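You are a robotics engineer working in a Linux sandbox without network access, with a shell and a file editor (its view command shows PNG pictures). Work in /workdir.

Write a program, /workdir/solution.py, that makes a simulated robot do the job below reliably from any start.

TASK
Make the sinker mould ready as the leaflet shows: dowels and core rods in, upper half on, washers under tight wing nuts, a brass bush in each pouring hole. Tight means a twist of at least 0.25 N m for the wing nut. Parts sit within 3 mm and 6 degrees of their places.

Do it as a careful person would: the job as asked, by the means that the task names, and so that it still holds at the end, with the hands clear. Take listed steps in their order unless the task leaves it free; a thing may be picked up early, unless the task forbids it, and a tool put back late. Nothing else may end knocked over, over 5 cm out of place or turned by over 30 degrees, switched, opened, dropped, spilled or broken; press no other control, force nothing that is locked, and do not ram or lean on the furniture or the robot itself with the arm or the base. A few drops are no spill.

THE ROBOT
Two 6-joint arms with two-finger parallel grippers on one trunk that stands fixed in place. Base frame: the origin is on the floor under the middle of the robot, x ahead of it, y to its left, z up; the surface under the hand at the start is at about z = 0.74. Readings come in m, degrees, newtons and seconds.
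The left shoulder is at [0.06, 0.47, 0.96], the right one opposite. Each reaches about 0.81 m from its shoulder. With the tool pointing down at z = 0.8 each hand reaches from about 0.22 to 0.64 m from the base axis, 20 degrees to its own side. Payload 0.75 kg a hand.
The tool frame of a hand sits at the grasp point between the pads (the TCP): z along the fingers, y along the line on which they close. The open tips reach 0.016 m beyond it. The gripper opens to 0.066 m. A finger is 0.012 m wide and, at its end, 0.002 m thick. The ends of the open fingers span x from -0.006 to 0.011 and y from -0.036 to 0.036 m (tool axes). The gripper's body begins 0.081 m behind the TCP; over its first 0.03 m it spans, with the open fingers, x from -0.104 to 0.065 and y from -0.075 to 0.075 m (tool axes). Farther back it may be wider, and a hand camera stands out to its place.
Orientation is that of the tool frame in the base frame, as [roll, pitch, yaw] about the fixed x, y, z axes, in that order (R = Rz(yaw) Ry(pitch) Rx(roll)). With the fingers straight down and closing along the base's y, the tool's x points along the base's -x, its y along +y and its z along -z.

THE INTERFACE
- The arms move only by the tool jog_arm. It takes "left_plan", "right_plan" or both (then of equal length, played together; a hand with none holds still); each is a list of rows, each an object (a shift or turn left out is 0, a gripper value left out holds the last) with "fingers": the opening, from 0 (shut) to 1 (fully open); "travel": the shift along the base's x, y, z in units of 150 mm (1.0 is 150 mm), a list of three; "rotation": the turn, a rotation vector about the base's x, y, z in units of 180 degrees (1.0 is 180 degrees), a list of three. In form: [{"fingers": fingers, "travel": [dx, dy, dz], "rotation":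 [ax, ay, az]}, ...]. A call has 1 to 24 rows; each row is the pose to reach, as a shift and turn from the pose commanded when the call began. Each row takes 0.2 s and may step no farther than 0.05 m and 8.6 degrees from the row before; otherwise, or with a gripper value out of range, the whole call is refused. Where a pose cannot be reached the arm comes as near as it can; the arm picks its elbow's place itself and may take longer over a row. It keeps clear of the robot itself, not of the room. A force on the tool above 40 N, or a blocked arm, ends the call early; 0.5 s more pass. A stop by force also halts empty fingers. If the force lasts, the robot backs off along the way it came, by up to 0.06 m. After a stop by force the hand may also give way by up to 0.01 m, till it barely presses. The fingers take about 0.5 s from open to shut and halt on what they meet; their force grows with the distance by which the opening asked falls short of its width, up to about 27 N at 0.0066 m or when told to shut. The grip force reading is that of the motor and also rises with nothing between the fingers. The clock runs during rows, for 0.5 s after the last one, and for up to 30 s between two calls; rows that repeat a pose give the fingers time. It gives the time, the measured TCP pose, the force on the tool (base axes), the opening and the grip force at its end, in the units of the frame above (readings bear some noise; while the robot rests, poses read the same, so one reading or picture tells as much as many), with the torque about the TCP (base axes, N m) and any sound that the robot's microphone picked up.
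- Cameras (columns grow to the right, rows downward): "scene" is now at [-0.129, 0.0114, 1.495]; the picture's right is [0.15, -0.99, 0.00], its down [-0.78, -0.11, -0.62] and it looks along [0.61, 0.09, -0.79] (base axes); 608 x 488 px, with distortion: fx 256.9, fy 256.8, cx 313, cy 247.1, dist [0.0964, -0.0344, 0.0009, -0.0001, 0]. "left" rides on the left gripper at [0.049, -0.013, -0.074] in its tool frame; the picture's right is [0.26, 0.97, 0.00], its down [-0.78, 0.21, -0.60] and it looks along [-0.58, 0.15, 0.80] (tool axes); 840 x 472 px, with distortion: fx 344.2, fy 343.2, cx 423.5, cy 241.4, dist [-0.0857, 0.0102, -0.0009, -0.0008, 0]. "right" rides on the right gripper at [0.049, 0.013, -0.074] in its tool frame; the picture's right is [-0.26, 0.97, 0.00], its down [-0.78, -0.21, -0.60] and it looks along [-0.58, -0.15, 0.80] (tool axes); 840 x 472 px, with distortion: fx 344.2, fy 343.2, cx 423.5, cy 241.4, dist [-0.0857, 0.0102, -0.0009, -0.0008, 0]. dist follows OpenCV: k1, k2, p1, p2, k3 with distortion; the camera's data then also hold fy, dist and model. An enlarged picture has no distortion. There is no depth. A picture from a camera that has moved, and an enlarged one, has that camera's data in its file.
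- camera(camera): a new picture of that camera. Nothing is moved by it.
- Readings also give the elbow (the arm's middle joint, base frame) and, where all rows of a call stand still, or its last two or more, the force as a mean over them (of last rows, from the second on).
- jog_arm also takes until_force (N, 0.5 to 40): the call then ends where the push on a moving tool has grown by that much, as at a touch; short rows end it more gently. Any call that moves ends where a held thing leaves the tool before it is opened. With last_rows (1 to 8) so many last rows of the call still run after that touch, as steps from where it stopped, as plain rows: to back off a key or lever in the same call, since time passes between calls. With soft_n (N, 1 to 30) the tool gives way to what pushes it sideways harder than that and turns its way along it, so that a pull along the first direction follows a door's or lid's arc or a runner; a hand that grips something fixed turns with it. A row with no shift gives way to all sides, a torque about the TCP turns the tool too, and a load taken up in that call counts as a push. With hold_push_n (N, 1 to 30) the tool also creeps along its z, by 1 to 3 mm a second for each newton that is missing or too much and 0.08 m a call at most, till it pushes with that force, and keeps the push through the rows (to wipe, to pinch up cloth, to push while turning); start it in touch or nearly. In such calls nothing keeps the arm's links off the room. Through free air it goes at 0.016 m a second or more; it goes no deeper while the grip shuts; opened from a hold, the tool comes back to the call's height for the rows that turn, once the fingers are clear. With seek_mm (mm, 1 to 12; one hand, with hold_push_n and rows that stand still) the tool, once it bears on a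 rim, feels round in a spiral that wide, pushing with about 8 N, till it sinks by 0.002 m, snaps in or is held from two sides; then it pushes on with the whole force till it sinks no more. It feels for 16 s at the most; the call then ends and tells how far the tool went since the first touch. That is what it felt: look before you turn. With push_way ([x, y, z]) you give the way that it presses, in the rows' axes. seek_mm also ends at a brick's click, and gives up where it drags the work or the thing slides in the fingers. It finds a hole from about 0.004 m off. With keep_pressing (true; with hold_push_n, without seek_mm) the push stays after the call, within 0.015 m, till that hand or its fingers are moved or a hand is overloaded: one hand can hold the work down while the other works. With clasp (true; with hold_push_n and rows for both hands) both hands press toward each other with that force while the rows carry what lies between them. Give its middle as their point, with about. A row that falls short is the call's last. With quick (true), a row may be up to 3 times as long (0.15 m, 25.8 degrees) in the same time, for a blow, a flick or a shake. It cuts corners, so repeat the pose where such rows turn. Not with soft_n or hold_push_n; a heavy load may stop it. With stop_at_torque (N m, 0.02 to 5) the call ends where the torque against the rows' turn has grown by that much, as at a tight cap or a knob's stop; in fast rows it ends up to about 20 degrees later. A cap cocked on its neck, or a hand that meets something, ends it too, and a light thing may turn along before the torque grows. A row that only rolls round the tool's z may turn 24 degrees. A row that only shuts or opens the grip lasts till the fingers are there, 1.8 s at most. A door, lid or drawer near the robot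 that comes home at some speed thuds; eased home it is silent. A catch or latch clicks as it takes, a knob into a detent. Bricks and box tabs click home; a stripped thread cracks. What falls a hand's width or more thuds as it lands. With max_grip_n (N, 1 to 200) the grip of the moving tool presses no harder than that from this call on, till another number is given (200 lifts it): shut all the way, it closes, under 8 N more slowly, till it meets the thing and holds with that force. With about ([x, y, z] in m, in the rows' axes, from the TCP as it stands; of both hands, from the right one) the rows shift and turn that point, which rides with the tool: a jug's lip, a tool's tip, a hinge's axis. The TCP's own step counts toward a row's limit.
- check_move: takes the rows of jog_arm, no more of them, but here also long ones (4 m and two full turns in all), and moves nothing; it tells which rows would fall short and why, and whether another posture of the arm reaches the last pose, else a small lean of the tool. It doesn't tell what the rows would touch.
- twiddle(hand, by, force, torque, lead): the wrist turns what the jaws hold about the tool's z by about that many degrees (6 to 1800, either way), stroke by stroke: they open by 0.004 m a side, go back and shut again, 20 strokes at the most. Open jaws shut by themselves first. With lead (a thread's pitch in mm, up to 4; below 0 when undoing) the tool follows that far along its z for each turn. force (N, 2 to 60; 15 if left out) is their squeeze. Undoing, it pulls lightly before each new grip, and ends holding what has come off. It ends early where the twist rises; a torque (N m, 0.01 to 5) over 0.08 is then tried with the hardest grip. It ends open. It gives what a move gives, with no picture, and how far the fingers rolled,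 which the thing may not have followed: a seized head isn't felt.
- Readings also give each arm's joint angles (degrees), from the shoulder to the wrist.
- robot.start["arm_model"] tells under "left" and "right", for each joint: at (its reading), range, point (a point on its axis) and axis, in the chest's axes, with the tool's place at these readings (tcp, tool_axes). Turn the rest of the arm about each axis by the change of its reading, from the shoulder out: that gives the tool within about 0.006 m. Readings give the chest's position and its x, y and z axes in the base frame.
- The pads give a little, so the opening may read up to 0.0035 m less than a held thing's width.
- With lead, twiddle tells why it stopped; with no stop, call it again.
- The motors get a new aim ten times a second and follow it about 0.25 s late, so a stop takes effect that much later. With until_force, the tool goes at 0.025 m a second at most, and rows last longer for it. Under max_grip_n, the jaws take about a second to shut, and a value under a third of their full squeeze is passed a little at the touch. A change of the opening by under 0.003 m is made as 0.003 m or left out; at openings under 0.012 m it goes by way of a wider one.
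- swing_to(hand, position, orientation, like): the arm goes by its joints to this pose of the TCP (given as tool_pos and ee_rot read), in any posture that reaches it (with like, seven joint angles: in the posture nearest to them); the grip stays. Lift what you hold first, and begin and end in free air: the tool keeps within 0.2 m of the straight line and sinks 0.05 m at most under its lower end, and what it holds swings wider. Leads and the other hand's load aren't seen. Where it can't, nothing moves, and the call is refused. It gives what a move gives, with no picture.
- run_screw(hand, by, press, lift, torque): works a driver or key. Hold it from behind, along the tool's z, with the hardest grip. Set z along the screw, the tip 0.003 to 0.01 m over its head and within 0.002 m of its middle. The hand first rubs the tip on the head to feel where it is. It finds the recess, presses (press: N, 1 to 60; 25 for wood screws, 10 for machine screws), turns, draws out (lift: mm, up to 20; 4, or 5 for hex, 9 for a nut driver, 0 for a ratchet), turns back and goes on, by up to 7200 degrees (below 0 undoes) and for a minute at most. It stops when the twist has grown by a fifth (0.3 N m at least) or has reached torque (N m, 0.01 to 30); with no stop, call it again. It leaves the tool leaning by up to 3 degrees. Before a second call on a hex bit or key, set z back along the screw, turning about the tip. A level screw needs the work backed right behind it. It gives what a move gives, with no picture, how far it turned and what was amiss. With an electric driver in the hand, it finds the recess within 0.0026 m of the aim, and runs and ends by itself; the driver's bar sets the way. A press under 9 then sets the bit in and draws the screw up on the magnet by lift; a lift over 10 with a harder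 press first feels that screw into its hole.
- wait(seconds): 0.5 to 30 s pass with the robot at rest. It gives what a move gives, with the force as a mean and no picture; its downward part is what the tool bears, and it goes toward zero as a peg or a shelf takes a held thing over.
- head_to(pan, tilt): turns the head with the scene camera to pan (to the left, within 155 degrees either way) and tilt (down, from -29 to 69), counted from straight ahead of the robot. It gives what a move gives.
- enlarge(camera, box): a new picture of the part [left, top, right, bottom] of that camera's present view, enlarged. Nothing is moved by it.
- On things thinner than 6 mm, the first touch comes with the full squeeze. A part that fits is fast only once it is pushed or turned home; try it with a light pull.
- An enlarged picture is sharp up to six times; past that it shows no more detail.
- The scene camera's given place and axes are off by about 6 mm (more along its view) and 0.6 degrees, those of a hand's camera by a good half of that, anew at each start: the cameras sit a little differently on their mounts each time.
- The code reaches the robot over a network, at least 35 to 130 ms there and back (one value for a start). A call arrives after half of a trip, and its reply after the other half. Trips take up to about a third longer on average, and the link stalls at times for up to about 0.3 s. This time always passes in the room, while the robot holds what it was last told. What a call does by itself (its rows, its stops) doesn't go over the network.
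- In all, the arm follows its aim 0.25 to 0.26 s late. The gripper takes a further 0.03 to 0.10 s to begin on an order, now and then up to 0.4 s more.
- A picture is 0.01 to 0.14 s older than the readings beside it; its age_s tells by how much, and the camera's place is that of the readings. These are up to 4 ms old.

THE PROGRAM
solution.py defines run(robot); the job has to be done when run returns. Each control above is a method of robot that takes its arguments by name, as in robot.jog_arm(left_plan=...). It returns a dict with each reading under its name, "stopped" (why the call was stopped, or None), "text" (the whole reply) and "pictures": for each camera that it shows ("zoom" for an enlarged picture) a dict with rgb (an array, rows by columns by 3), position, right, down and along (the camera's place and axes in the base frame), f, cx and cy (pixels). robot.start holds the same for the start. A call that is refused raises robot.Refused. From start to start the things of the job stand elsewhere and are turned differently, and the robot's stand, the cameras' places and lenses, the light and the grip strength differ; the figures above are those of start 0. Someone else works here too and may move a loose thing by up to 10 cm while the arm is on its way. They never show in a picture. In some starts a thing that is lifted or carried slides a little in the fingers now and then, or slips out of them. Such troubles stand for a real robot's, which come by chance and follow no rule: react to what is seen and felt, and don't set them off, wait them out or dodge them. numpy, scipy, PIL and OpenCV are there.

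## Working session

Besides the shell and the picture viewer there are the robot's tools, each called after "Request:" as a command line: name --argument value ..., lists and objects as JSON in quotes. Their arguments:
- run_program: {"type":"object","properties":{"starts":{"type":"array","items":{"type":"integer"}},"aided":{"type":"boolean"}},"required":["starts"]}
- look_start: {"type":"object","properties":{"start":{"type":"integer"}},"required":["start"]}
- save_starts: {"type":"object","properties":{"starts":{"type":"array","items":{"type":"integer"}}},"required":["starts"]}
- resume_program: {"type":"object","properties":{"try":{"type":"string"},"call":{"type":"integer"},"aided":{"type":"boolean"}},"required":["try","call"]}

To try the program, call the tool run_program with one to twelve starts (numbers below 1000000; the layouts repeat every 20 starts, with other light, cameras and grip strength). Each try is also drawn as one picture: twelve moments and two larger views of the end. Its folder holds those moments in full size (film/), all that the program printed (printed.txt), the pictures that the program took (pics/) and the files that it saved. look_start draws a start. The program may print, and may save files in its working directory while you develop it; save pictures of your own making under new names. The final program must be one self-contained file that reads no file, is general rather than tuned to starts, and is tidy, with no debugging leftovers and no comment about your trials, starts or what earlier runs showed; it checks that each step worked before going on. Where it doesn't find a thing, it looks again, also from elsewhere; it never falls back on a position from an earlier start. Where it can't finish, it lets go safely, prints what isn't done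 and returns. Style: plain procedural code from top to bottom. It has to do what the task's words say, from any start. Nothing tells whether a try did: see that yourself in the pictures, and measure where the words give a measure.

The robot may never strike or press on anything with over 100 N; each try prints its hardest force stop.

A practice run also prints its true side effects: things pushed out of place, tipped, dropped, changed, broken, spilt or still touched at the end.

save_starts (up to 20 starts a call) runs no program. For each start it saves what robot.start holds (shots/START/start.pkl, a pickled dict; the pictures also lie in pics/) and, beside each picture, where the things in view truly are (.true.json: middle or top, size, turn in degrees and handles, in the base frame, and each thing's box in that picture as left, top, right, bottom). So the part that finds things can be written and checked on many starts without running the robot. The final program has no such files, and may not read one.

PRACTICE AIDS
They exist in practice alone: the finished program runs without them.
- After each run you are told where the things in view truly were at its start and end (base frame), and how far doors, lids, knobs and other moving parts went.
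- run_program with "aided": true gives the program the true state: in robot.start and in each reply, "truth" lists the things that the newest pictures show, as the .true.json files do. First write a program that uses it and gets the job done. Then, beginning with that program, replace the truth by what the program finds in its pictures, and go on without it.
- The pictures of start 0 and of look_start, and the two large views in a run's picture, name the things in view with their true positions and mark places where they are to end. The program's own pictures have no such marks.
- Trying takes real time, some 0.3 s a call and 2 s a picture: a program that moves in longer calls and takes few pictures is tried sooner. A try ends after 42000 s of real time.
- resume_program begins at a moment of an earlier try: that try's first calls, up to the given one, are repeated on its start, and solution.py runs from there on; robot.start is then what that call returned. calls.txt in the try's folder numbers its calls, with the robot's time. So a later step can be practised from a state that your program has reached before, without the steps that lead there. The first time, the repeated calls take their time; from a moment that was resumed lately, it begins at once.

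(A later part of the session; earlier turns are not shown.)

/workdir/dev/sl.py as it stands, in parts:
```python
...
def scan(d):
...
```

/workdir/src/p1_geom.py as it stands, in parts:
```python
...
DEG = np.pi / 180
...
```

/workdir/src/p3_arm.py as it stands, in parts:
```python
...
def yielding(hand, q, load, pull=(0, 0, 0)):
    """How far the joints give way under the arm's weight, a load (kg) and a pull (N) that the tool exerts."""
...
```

```bash
cd /workdir/dev; python3 - <<'E'
from sl import *
O=scan('018_start55')
for a,b in ((98,113),(155,170),(281,294)):
    S=[o for o in O if a<=o['i']<=b]; q0=S[1]['q']
    for j,nm in enumerate(('waist','shldr','elbow','roll','pitch')):
        print(nm,'cmd',' '.join(f"{(o['cmd']-yielding(o['h'],o['q'],0)-q0)[j]/DEG:5.2f}" for o in S))
        print('        q',' '.join(f"{(o['q']-q0)[j]/DEG:5.2f}" for o in S))
    print()
E
```

```text
waist cmd -0.05  0.19 -0.07 -0.09 -0.09 -0.09  0.15 -0.10  0.13  0.14 -0.10 -0.14 -0.13 -0.13 -0.11
        q  0.01  0.00  0.02  0.00 -0.03 -0.04  0.05 -0.04 -0.03  0.02  0.05 -0.03 -0.01 -0.06 -0.15
shldr cmd  0.76  1.26 -1.26  1.38 -1.29  1.43 -1.09  1.51 -1.16  1.36 -1.19  1.38 -1.29  1.31  2.08
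        q -0.36  0.00 -0.15  0.20 -0.34 -0.07 -0.09  0.21  0.06 -0.02 -0.02  0.21 -0.07  0.24  1.01
elbow cmd  0.04  0.19 -1.22 -0.13 -1.27  0.00 -1.33 -0.01 -1.23  0.18 -1.30 -0.15 -1.31 -0.10  0.18
        q -0.27  0.00 -0.55 -0.34 -0.91  0.04 -0.99 -0.20 -1.17  0.32 -0.64 -0.31 -0.79 -0.34 -0.22
roll cmd  0.05 -0.19  0.21  0.27  0.26  0.02  0.26  0.31  0.32  0.08  0.31  0.31  0.30  0.31  0.06
        q  0.01  0.00  0.05  0.18  0.24  0.10  0.07  0.15  0.26  0.11  0.17  0.18  0.15  0.27  0.14
pitch cmd  0.73  0.15  1.67  0.49  1.56  0.23  1.65  0.23  1.48  0.16  1.70  0.49  1.58  0.37 -0.77
        q  0.72  0.00  1.08  0.72  1.40  0.00  1.57  0.36  1.37 -0.23  1.14  0.68  1.13  0.56 -0.41

waist cmd  0.02  0.27  0.56  0.57  0.57  0.31  0.29  0.27  0.25  0.23  0.47  0.24  0.25  0.25  0.26
        q  0.05  0.00  0.31  0.34  0.42  0.38  0.37  0.40  0.38  0.29  0.36  0.33  0.32  0.31  0.28
shldr cmd  0.37  1.06 -1.84  0.79 -1.90  0.90 -1.83  0.85 -2.03  0.66 -2.12  0.77 -2.02  0.78  1.68
        q -0.88  0.00 -0.43 -0.40 -0.77 -0.31 -0.52 -0.03 -0.56 -0.24 -0.93 -0.23 -0.78 -0.18  0.42
elbow cmd -0.43 -0.43  0.54  0.80 -0.37 -0.33 -0.42  0.80  0.82  0.94 -0.18 -0.17  0.68  0.76  0.83
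        q  0.27  0.00 -0.16  0.59  0.30  0.22 -0.26 -0.01  0.16  0.50  0.37  0.15  0.24  0.43  0.45
roll cmd  0.11 -0.14 -0.62 -0.69 -0.32 -0.30 -0.51 -0.58 -0.28 -0.54 -0.28 -0.32 -0.55 -0.61 -0.70
        q -0.03  0.00 -0.52 -0.77 -0.70 -0.42 -0.51 -0.64 -0.53 -0.54 -0.57 -0.37 -0.51 -0.63 -0.80
pitch cmd  0.30 -0.24  0.79 -0.64  0.80 -0.33  0.84 -0.67  0.47 -0.78  0.50 -0.56  0.78 -0.54 -1.64
        q  0.17  0.00  0.88 -0.74  0.27 -0.19  1.03 -0.15  0.50 -0.43  0.12 -0.57  0.63 -0.13 -0.85

waist cmd -0.09 -0.09 -0.04  0.21  0.25  0.24  0.01  0.27  0.30  0.34  0.37  0.12  0.11
        q  0.03  0.00 -0.01 -0.02  0.07  0.10 -0.03 -0.01 -0.01  0.00  0.11  0.06  0.08
shldr cmd  0.81  1.32 -1.90  0.63 -1.96  0.59 -1.94  0.69 -1.87  0.69 -1.95  0.62  1.37
        q -0.40  0.00 -0.69 -0.60 -0.73 -0.73 -0.90 -0.67 -0.74 -0.50 -0.78 -0.59  0.05
elbow cmd  0.16  0.52  1.60  0.76  1.61  0.72  0.57  1.60  0.50  1.54  0.25  1.28  1.58
        q -0.65  0.00  1.26  0.95  1.36  1.14  1.12  1.23  1.08  1.61  1.12  1.01  1.05
roll cmd  0.28  0.43  0.39  0.10 -0.02  0.23 -0.08 -0.13  0.08  0.09 -0.21 -0.19 -0.13
        q -0.04  0.00  0.31  0.29  0.04  0.23  0.26  0.01  0.12  0.23  0.10  0.10  0.10
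pitch cmd  0.32 -0.49 -1.09 -1.54 -0.50 -1.55 -0.34 -1.27 -0.23 -1.41 -0.16 -1.28 -2.39
        q  0.95  0.00 -0.96 -1.09 -0.75 -1.42 -1.01 -1.06 -0.51 -1.48 -0.62 -0.79 -1.68
```

```bash
cd /workdir; cat dev/e3.py | cut -c1-200; tail -n 30 runs/013_start*/out.txt | cut -c1-170 | tail -n 34; grep -n swing runs/013_start*/calls.txt | tail -n 4 | cut -c1-200
```

```text
FRICTION_LAG[:]=np.array([.11,1.1,.45,.1,.25,.15])*DEG
def jswing(job,hand,aim):
    arm=job.arms[hand]; T=chain(hand,aim)[0]
    angles = Rotation.from_matrix(T[:3, :3]).as_euler("xyz", degrees=True)
    like = np.insert(aim / DEG * ([1] * 6 if hand == "right" else [-1, 1, 1, -1, 1, -1]), 2, 0)
    q0=arm.q
    r=job.robot.swing_to(hand=hand, position=list(T[:3, 3]), orientation=list(angles), like=list(like)); note_readings(job,r)
    if V: print('  t',r['time'],'da',(aim-arm.aim)/DEG,'dq',(arm.q-q0)/DEG,'lag',(aim-arm.q-yielding(hand,arm.q,0))/DEG)
    arm.aim=aim
def creep2(job,hand,T):
    arm=job.arms[hand]; q=solve(job,hand,T); change=q-arm.q
    way=np.where(np.abs(change)>.02*DEG,np.sign(change),arm.way); arm.way=way
    jswing(job,hand,q+yielding(hand,q,0)+way*FRICTION_LAG)
def run(robot):
    global V
    job=load(robot,'/workdir/runs/011_start0/cal.pkl')
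    rng=np.random.default_rng(0); h='left'; E=[]
    while len(E)<6:
        V=len(E)<4
        T=ori([rng.uniform(.3,.45),rng.uniform(0,.3),.85],rng.uniform(-180,180),rng.uniform(-20,20))
        try: q=solve(job,h,raised(T,.045)); solve(job,h,T)
        except Trouble: continue
        if q[4]<.4 or abs(q[5])>2.5: continue
        follow(job,h,[q]); e=[]
        for z in (.012,.008,.004,.004,.004,0):
            creep2(job,h,raised(T,z)); e.append(gap(tool_of(job,h),raised(T,z))[:3])
        E.append(e); print((np.array(e)*1e3).round(1).tolist()); glide(job,h,raised(T,.045),pace=.02)
    print(np.sqrt((np.array(E)**2).mean(0))*1e3)
[[0.6, -0.4, 1.9], [0.5, -0.2, 2.0], [0.8, -0.6, 2.3], [-0.2, 0.3, -0.0], [0.5, -0.8, 2.1], [1.0, -1.0, 1.8]]
  t 61.0 da [ 0.01  5.1   2.4  -0.55 -5.26  1.2 ] dq [ 0.19  2.78  2.21 -0.65 -4.92  0.86] lag [ 0.02  1.15  0.43 -0.   -0.38  0.06]
  t 61.8 da [-0.22  0.38  0.24  0.15 -0.62  0.11] dq [-0.01  0.46  0.33 -0.08 -0.79  0.06] lag [-0.18  1.08  0.35  0.23 -0.21  0.12]
  t 62.6 da [ 0.    0.39  0.23 -0.05 -0.62  0.11] dq [ 0.01  0.38  0.27 -0.06 -0.63  0.14] lag [-0.19  1.09  0.31  0.24 -0.2   0.09]
  t 63.3 da [ 0.  -0.  -0.9  0.   0.5 -0.3] dq [ 0.02  0.28 -0.37 -0.04  0.39  0.12] lag [-0.21  0.82 -0.21  0.28 -0.09 -0.33]
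  t 64.2 da [ 0.  -2.2  0.9  0.  -0.5  0. ] dq [-0.08 -0.01  0.04  0.26 -0.22 -0.29] lag [-0.13 -1.37  0.65  0.02 -0.36 -0.04]
  t 65.0 da [ 0.    2.6   0.22 -0.25 -0.62  0.41] dq [-0.04  0.08  0.62 -0.16 -1.    0.16] lag [-0.09  1.15  0.25 -0.06  0.02  0.22]
[[-0.3, 0.4, 0.4], [-0.4, 0.3, -0.6], [-0.5, 0.4, -0.6], [-0.1, 0.1, -0.9], [0.4, 0.2, -1.2], [-0.3, -0.1, -0.6]]
  t 71.0 da [ 0.24  2.47  3.45 -0.27 -5.04  0.18] dq [ 0.04  2.62  2.22 -0.02 -4.54  0.27] lag [ 0.12  1.01  0.71 -0.25 -0.64  0.16]
  t 71.8 da [ 0.    0.33  0.26 -0.01 -0.59  0.02] dq [-0.01  0.34  0.34  0.   -0.82  0.12] lag [ 0.13  1.01  0.63 -0.26 -0.41  0.07]
  t 72.6 da [ 0.    0.34  0.25 -0.01 -0.59 -0.28] dq [ 0.07  0.44  0.15 -0.29 -0.42  0.03] lag [ 0.07  0.92  0.73  0.02 -0.59 -0.24]
  t 73.4 da [-0.22 -2.2   0.    0.2   0.    0.  ] dq [ 0.01 -0.    0.49  0.08 -0.55 -0.1 ] lag [-0.17 -1.28  0.23  0.14 -0.03 -0.14]
  t 74.2 da [-0.  -0.  -0.9 -0.   0.5  0. ] dq [-0.06 -0.04 -0.57  0.11  0.55 -0.15] lag [-0.1  -1.24 -0.1   0.02 -0.08  0.  ]
  t 75.0 da [ 0.    2.55  1.14 -0.21 -1.09  0.32] dq [-0.03  0.24  0.49 -0.26 -0.81  0.53] lag [-0.06  1.07  0.55  0.08 -0.36 -0.2 ]
[[0.2, 0.3, 0.5], [0.4, 0.0, 0.1], [0.1, -0.1, -0.3], [-0.4, 0.8, -2.6], [0.6, -0.3, 0.4], [-0.5, -0.8, 0.2]]
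  t 81.4 da [ 0.02  2.36  3.5  -0.2  -5.46  0.82] dq [-0.01  2.29  2.72 -0.24 -5.04  0.14] lag [-0.11  1.19  0.44 -0.02 -0.32  0.13]
  t 82.2 da [ 0.    0.32  0.26  0.17 -0.58  0.06] dq [ 0.01  0.27  0.38 -0.05 -0.62  0.3 ] lag [-0.12  1.25  0.32  0.2  -0.27 -0.1 ]
  t 82.9 da [ 0.    0.33  0.25 -0.03 -0.58 -0.24] dq [-0.02  0.49 -0.02  0.07 -0.43 -0.  ] lag [-0.1   1.09  0.59  0.09 -0.43 -0.33]
  t 83.7 da [-0. -0.  0. -0.  0.  0.] dq [-0.    0.    0.06 -0.   -0.06  0.  ] lag [-0.09  1.09  0.53  0.1  -0.36 -0.34]
  t 84.5 da [-0. -0.  0. -0.  0.  0.] dq [ 0.   -0.01  0.09 -0.   -0.07  0.01] lag [-0.1   1.1   0.44  0.1  -0.29 -0.35]
  t 85.3 da [ 0.    0.33  0.24 -0.23 -0.57  0.06] dq [-0.    0.37  0.12 -0.17 -0.49 -0.27] lag [-0.09  1.07  0.55  0.04 -0.37 -0.02]
[[-0.3, -0.0, 0.8], [-0.5, 0.3, 0.7], [-0.0, -0.2, 0.6], [-0.1, -0.1, 0.3], [-0.2, 0.1, -0.0], [-0.5, -0.4, 0.2]]
[[0.1, 0.7, 0.2], [0.5, -0.2, 0.6], [-0.1, 0.4, -0.1], [0.3, -0.1, 0.0], [-0.1, -0.1, -0.5], [0.2, 0.3, -0.2]]
[[0.4, 0.3, 0.5], [-0.3, 0.5, -1.0], [0.2, 0.1, -0.1], [-0.7, 0.7, -1.6], [0.3, -0.1, -0.0], [0.0, 0.0, -0.2]]
[[0.33 0.41 0.92]
 [0.43 0.3  1.  ]
 [0.41 0.34 0.99]
 [0.38 0.45 1.29]
 [0.39 0.36 1.  ]
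 [0.52 0.57 0.81]]
72:72 109.8 s swing_to
73:73 110.5 s swing_to
74:74 111.3 s swing_to
75:75 112.2 s swing_to
```

```bash
cd /workdir; wc -l src/*.py dev/*.py; ls runs
```

```text
   167 src/p1_geom.py
    90 src/p2_forms.py
   119 src/p3_arm.py
   310 src/p4_see.py
   282 src/p5_find.py
   310 src/p6_plan.py
   141 src/p7_move.py
   200 src/p8_handle.py
    92 src/p9_job.py
    30 dev/aid.py
    12 dev/an1.py
    11 dev/an2.py
    18 dev/an3.py
    17 dev/an4.py
    14 dev/an5.py
    85 dev/ba.py
    46 dev/ba2.py
    16 dev/col.py
    47 dev/col2.py
    30 dev/crops.py
    41 dev/dims.py
     9 dev/dr.py
     1 dev/e0.py
    17 dev/e1.py
    42 dev/e2.py
    28 dev/e3.py
    15 dev/e4.py
    13 dev/e5.py
    12 dev/e6.py
    39 dev/exp1.py
    34 dev/exp2.py
    25 dev/exp3.py
    66 dev/exp4.py
    27 dev/exp5.py
    60 dev/fing.py
    10 dev/grip.py
    19 dev/kerr.py
    32 dev/kfit.py
    26 dev/kin.py
    22 dev/logwrap.py
    50 dev/mock.py
    44 dev/nutfit.py
    28 dev/nuts.py
   239 dev/p_geom.py
    25 dev/replay.py
    24 dev/sag.py
    20 dev/sl.py
     6 dev/t1.py
     8 dev/t2.py
     6 dev/t3.py
     8 dev/t4.py
    15 dev/t5.py
    17 dev/t6.py
    52 dev/trace.py
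    35 dev/tri.py
     8 dev/undef.py
    54 dev/util.py
  3214 total
002_start0
003_start1
003_start11
003_start16
003_start18
003_start2
003_start3
003_start4
003_start5
003_start6
003_start8
005_start23
005_start3
005_start43
005_start63
006_start2
006_start22
007_start2
008_start0
008_start1
008_start10
008_start11
008_start15
008_start18
008_start3
008_start9
009_start2
010_start2
011_start0
012_start0
013_start0
014_start22
014_start24
014_start25
014_start26
014_start27
014_start28
014_start32
014_start33
014_start34
014_start36
014_start37
014_start39
015_start0
016_start0
017_start41
017_start51
017_start56
017_start58
018_start40
018_start41
018_start48
018_start55
```

```bash
cd /workdir; cat src/p1_geom.py src/p2_forms.py
```

```text
"""Makes the sinker mould ready.

Everything on the bench is a wire model that is laid on the edges in the pictures. One Kalman filter holds
the places of the things together with the errors of the cameras and of the arms' readings. Each part is
taken to its seat by the cheapest chain of grips, and is set down on the way where it has to be turned up
or passed to the other hand.
"""
from itertools import product

import cv2
import numpy as np
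from scipy.spatial.transform import Rotation

MM = 0.001
DEG = np.pi / 180
TABLE = 0.74
EX, EY, EZ = np.eye(3)
HANDS = ("left", "right")


class Record:
    """Named values."""

    def __init__(self, **values):
        vars(self).update(values)


class Trouble(Exception):
    """A step did not go as it should."""


# ---------------------------------------------------------------- poses

def unit(v):
    return v / np.maximum(np.linalg.norm(v, axis=-1, keepdims=True), 1e-12)


def turn(vector):
    return cv2.Rodrigues(np.asarray(vector, float))[0]


def turn_of(R):
    return Rotation.from_matrix(R).as_rotvec()


def pose(p=(0, 0, 0), R=np.eye(3)):
    T = np.eye(4)
    T[:3, :3], T[:3, 3] = R, p
    return T


def spin(axis, angle):
    """Poses turned by one angle or many about the x (0), y (1) or z (2) axis."""
    T = np.zeros(np.shape(angle) + (4, 4))
    i, j = (axis + 1) % 3, (axis + 2) % 3
    T[..., i, i] = T[..., j, j] = np.cos(angle)
    T[..., j, i], T[..., i, j] = np.sin(angle), -np.sin(angle)
    T[..., axis, axis] = T[..., 3, 3] = 1
    return T


def inverse(T):
    return pose(-T[:3, :3].T @ T[:3, 3], T[:3, :3].T)


def apply(T, points):
    return np.asarray(points) @ T[:3, :3].T + T[:3, 3]


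def nudge(T, d):
    """T shifted by d[:3] and turned about its own origin by d[3:], both in the outer axes."""
    return pose(T[:3, 3] + d[:3], turn(d[3:]) @ T[:3, :3])


def gap(A, B):
    """The nudge that takes B to A."""
    return np.r_[A[:3, 3] - B[:3, 3], turn_of(A[:3, :3] @ B[:3, :3].T)]


def lever(start, end):
    """Restates a nudge about the point start as one about the point end."""
    M = np.eye(6)
    M[:3, 3:] = np.cross(np.eye(3), end - start).T
    return M


def both(R):
    """Restates a nudge given in the axes R in the outer axes."""
    return np.kron(np.eye(2), R)


def raised(T, height):
    return pose(EZ * height) @ T


def yaw_of(T):
    return np.arctan2(T[1, 0], T[0, 0])


def angle_between(a, b):
    return np.arccos(np.clip(a @ b, -1, 1))


def doubt(shift, angle):
    """The covariance of a nudge from its deviations in millimetres and degrees, one for all axes or one each."""
    return np.diag(np.r_[np.ones(3) * shift * MM, np.ones(3) * angle * DEG] ** 2)


# ---------------------------------------------------------------- wire models (millimetres)

def loft(lo, hi, smooth=False, trust=(1, 1, 1), colour=None):
    """A convex solid between two polygons; trust weighs its lower, side and upper edges."""
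    lo, hi = np.array(lo, float) * MM, np.array(hi, float) * MM
    middle = (lo + hi).mean(0) / 2
    lo2, hi2 = np.roll(lo, -1, 0), np.roll(hi, -1, 0)
    normals = np.vstack([np.cross(hi2 - lo, hi - lo2), np.cross(lo, lo2).sum(0), np.cross(hi, hi2).sum(0)])
    anchors = np.vstack([(lo + lo2 + hi + hi2) / 4, lo.mean(0), hi.mean(0)])
    normals = unit(normals) * np.sign((normals * (anchors - middle)).sum(1, keepdims=True))
    edges = []
    for i in range(len(lo)):
        edges += [(lo[i], lo2[i], normals[i], normals[-2], True, trust[0]),
                  (lo[i], hi[i], normals[i], normals[(i - 1) % len(lo)], not smooth, trust[1]),
                  (hi[i], hi2[i], normals[i], normals[-1], True, trust[2])]
    corners = np.vstack([lo, hi])
    return dict(edges=edges, corners=corners, normals=normals, offsets=(normals * anchors).sum(1), colour=colour,
                middle=middle, radius=np.linalg.norm(corners - middle, axis=1).max())


def box(x0, x1, y0, y1, z0, z1, trust=(1, 1, 1), colour=None):
    plan = [(x0, y0), (x1, y0), (x1, y1), (x0, y1)]
    return loft([(x, y, z0) for x, y in plan], [(x, y, z1) for x, y in plan], False, trust, colour)


def oval(x, y, z, rx, ry=None, count=24):
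    a = np.arange(count) * 2 * np.pi / count
    grow = 2 / (1 + np.cos(np.pi / count))
    return np.c_[x + grow * rx * np.cos(a), y + grow * (ry or rx) * np.sin(a), np.full(count, z)]


def round_bar(x, y, z0, z1, r0, r1=None, trust=(1, 1, 1), colour=None):
    return loft(oval(x, y, z0, r0), oval(x, y, z1, r1 or r0), True, trust, colour)


def mark(points, normal=EZ, trust=1, closed=True):
    """A line drawn on a face, such as the rim of a hole."""
    points = np.array(points, float) * MM
    ends = zip(points, np.roll(points, -1, 0) if closed else points[1:])
    return dict(edges=[(a, b, normal, normal, True, trust) for a, b in ends])


def shape(step, *pieces):
    """The pieces' solids, and their edges as points about step millimetres apart."""
    rows = []
    for piece in pieces:
        for a, b, n1, n2, sharp, trust in piece["edges"]:
            length = np.linalg.norm(b - a)
            count = int(length / (step * MM) + 0.63) or 1
            rows += [(a + (b - a) * (i + 0.5) / count, (b - a) / length, n1, n2, sharp,
                      trust * min(1, length / count / (step * MM)) ** 0.5) for i in range(count) if trust]
    names = ("point", "tangent", "n1", "n2", "sharp", "trust")
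    form = Record(**{name: np.array(column) for name, column in zip(names, zip(*rows))})
    form.solids = [piece for piece in pieces if "corners" in piece]
    form.corners = np.vstack([solid["corners"] for solid in form.solids])
    form.middle = (form.corners.min(0) + form.corners.max(0)) / 2
    form.radius = np.linalg.norm(form.corners - form.middle, axis=1).max()
    return form


# The mould base has its origin under the middle of its plate, x along the row of cavities and the ledge at -y.
BLOCK_Y, BLOCK_TOP, UPPER_TOP, STUD_TOP = 18, 32, 48, 60
STUD_X, DOWEL_X, DOWEL_Y = (-106, 106), (-89, 89), 15
CAVITY_X = (-68, -34, 0, 34, 68)
BOARD_TOP = 12


def base_form():
    y, z = BLOCK_Y, BLOCK_TOP
    pieces = [box(-130, 130, -55, 55, 0, 9.7, (0.05, 0.3, 0.5), "dark"),
              box(-84, 84, -45, y - 26, 9.7, 25, (0.1, 0.3, 0.3), "dark"),
              box(-120, 120, y - 26, y + 26, 9.7, z, (0.3, 1, 1), "grey"),
              box(-84, 84, -45, -41.5, 25, 28, (0, 0.3, 0.3))]
    for i, x in enumerate(CAVITY_X):
        pieces.append(mark(oval(x, y, z, 6.5 + 0.74 * i, 9.7 + 1.1 * i), trust=0.7))
        pieces += [mark([(x + s, y + t * 16, z), (x + s, y + t * 25, z)], trust=0.5, closed=False)
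                   for s in (-2.15, 2.15) for t in (-1, 1)]
    pieces += [round_bar(x, y, z, STUD_TOP - 0.5, 3.9, trust=(0.3, 0.7, 0.3)) for x in STUD_X]
    pieces += [mark(oval(x, y + DOWEL_Y, z, 5.1)) for x in DOWEL_X]
    pieces += [mark([(x, y - 26, 11), (x, y - 26, z - 1)], -EY, closed=False) for x in (-112, -100)]
    return shape(4, *pieces)


def upper_form():
    holes = [(x, 0, 5.2) for x in CAVITY_X] + [(x, 0, 4.7) for x in STUD_X] + [(x, DOWEL_Y, 5.3) for x in DOWEL_X]
    return shape(4, box(-120, 120, -26, 26, -8, 8, (0.3, 1, 1)), box(-120, 120, -26, 26, 7, 8, (0, 0, 0), "grey"),
                 box(-112, -100, -25.9, -17, 7, 8.05, (0, 0, 1), "red"),
                 *[mark(oval(x, y, 8, r)) for x, y, r in holes])


def nut_board_form():
    return shape(6, box(-130, 130, -110, 110, 0, BOARD_TOP, (0, 0.3, 1), "wood"),
                 box(-45, 45, -25, 1, BOARD_TOP, 22, (0.2, 0.5, 0.7)),
                 *[mark(oval(x, -12, 22, 5.6), trust=1.5) for x in (-25, 25)],
                 *[round_bar(x, -65, BOARD_TOP, 16.6, 2.6, trust=(0, 0.3, 0.3)) for x in (30, 90)])


def rod_board_form():
    return shape(6, box(-130, 130, -110, 110, 0, BOARD_TOP, (0, 0.3, 1), "wood"),
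                 box(-115, 115, 52, 78, BOARD_TOP, 22, (0.2, 0.5, 0.7)),
                 box(-115, 115, -15, -9, BOARD_TOP, 16.5, (0.1, 0.3, 0.3)),
                 *[mark(oval(46 * i, 65, 22, 5.6), trust=1.5) for i in range(-2, 3)])


def nut_form():
    wing = np.array([(7.5, 0, -8.9), (17.9, 0, -0.9), (19.2, 0, 5.2), (17.5, 0, 9.2), (11.1, 0, 9), (7, 0, 1.3)])
    return shape(1.3, round_bar(0, 0, -10, -0.6, 7.75, 7.55, colour="grey"),
                 *[loft(wing * [s, 1, 1] - 1.5 * EY, wing * [s, 1, 1] + 1.5 * EY, colour="grey") for s in (-1, 1)],
                 mark(oval(0, 0, -10, 4.4), -EZ, 0.7), mark(oval(0, 0, -0.6, 4.4), EZ, 0.7))


def finger_form(side):
    """One finger in the tool's axes with the jaws shut; only its tip is true enough to be fitted."""
    mirror = np.array([1, side, 1])
    tip = np.array([(-1.75, 0, 16.7), (8.1, 0, 16.7), (8.1, 1.7, 16.7), (-1.75, 1.7, 16.7)]) * mirror
    waist = np.array([(-9.75, 2.2, -6.3), (12.85, 2.4, -6.3), (12.7, 11.7, -6.3), (-9.75, 11.7, -6.3)]) * mirror
    root = 2 * waist - tip
    heel = np.array([(-27, 7, -60), (21, 7, -60), (21, 38, -60), (-27, 38, -60)]) * mirror
    knuckle = [oval(8, -48, y, 18, count=12)[:, [0, 2, 1]] * mirror for y in (6, 28)]
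    return shape(0.9, loft(waist, tip, True, (0, 1, 1)),
                 *[loft(*ends, trust=(0, 0, 0)) for ends in ((root, waist), (heel, root), knuckle)])


# A small part has its origin in its middle and z along its axis: up when it is seated, for a rod toward its tip.
FORMS = {
    "base": base_form(), "nut board": nut_board_form(), "rod board": rod_board_form(),
    "upper": upper_form(), "nut": nut_form(),
    "dowel": shape(1.5, round_bar(0, 0, -13.7, 12.5, 4.85, trust=(0.3, 1, 0.3), colour="dark"),
                   round_bar(0, 0, -15, -13.7, 3.6, 4.85, (0.3, 0.7, 0), "dark"),
                   round_bar(0, 0, 12.5, 15, 4.85, 3.7, (0, 1, 1), "dark")),
    "washer": shape(1.5, round_bar(0, 0, -2, 2, 10.9, colour="dark"),
                    mark(oval(0, 0, 2, 4.5), EZ, 0.5), mark(oval(0, 0, -2, 4.5), -EZ, 0.5)),
    "rod": shape(2.5, box(-6.1, 6.1, -6.1, 6.1, -44, -14.5, colour="orange"),
                 round_bar(0, 0, -14.5, 43.5, 1.8, trust=(0.3, 1, 0.7), colour="dark")),
    "bush": shape(2, round_bar(0, 0, -3.4, 11.2, 10.8, colour="brass"),
                  round_bar(0, 0, -11, -3.4, 4.5, trust=(1, 1, 0.3), colour="brass")),
    "finger -": finger_form(-1), "finger +": finger_form(1),
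}
FITTINGS = ("base", "nut board", "rod board")
ROUND = ("bush", "dowel", "washer")
PARTS = dict(dowel=2, rod=5, upper=1, washer=2, nut=2, bush=5)

# Where the parts belong, in the axes of the base; the bushes in those of the upper half.
SEATS = {"dowel": [pose(MM * np.array([x, BLOCK_Y + DOWEL_Y, BLOCK_TOP])) for x in DOWEL_X],
         "rod": [pose(MM * np.array([x, 4.5, BLOCK_TOP])) @ spin(0, -np.pi / 2) for x in CAVITY_X],
         "upper": [pose(MM * np.array([0, BLOCK_Y, UPPER_TOP - 8]))],
         "washer": [pose(MM * np.array([x, BLOCK_Y, UPPER_TOP + 2])) for x in STUD_X],
         "nut": [pose(MM * np.array([x, BLOCK_Y, UPPER_TOP + 14])) for x in STUD_X],
         "bush": [pose(MM * np.array([x, 0, 11.4])) for x in CAVITY_X]}
```

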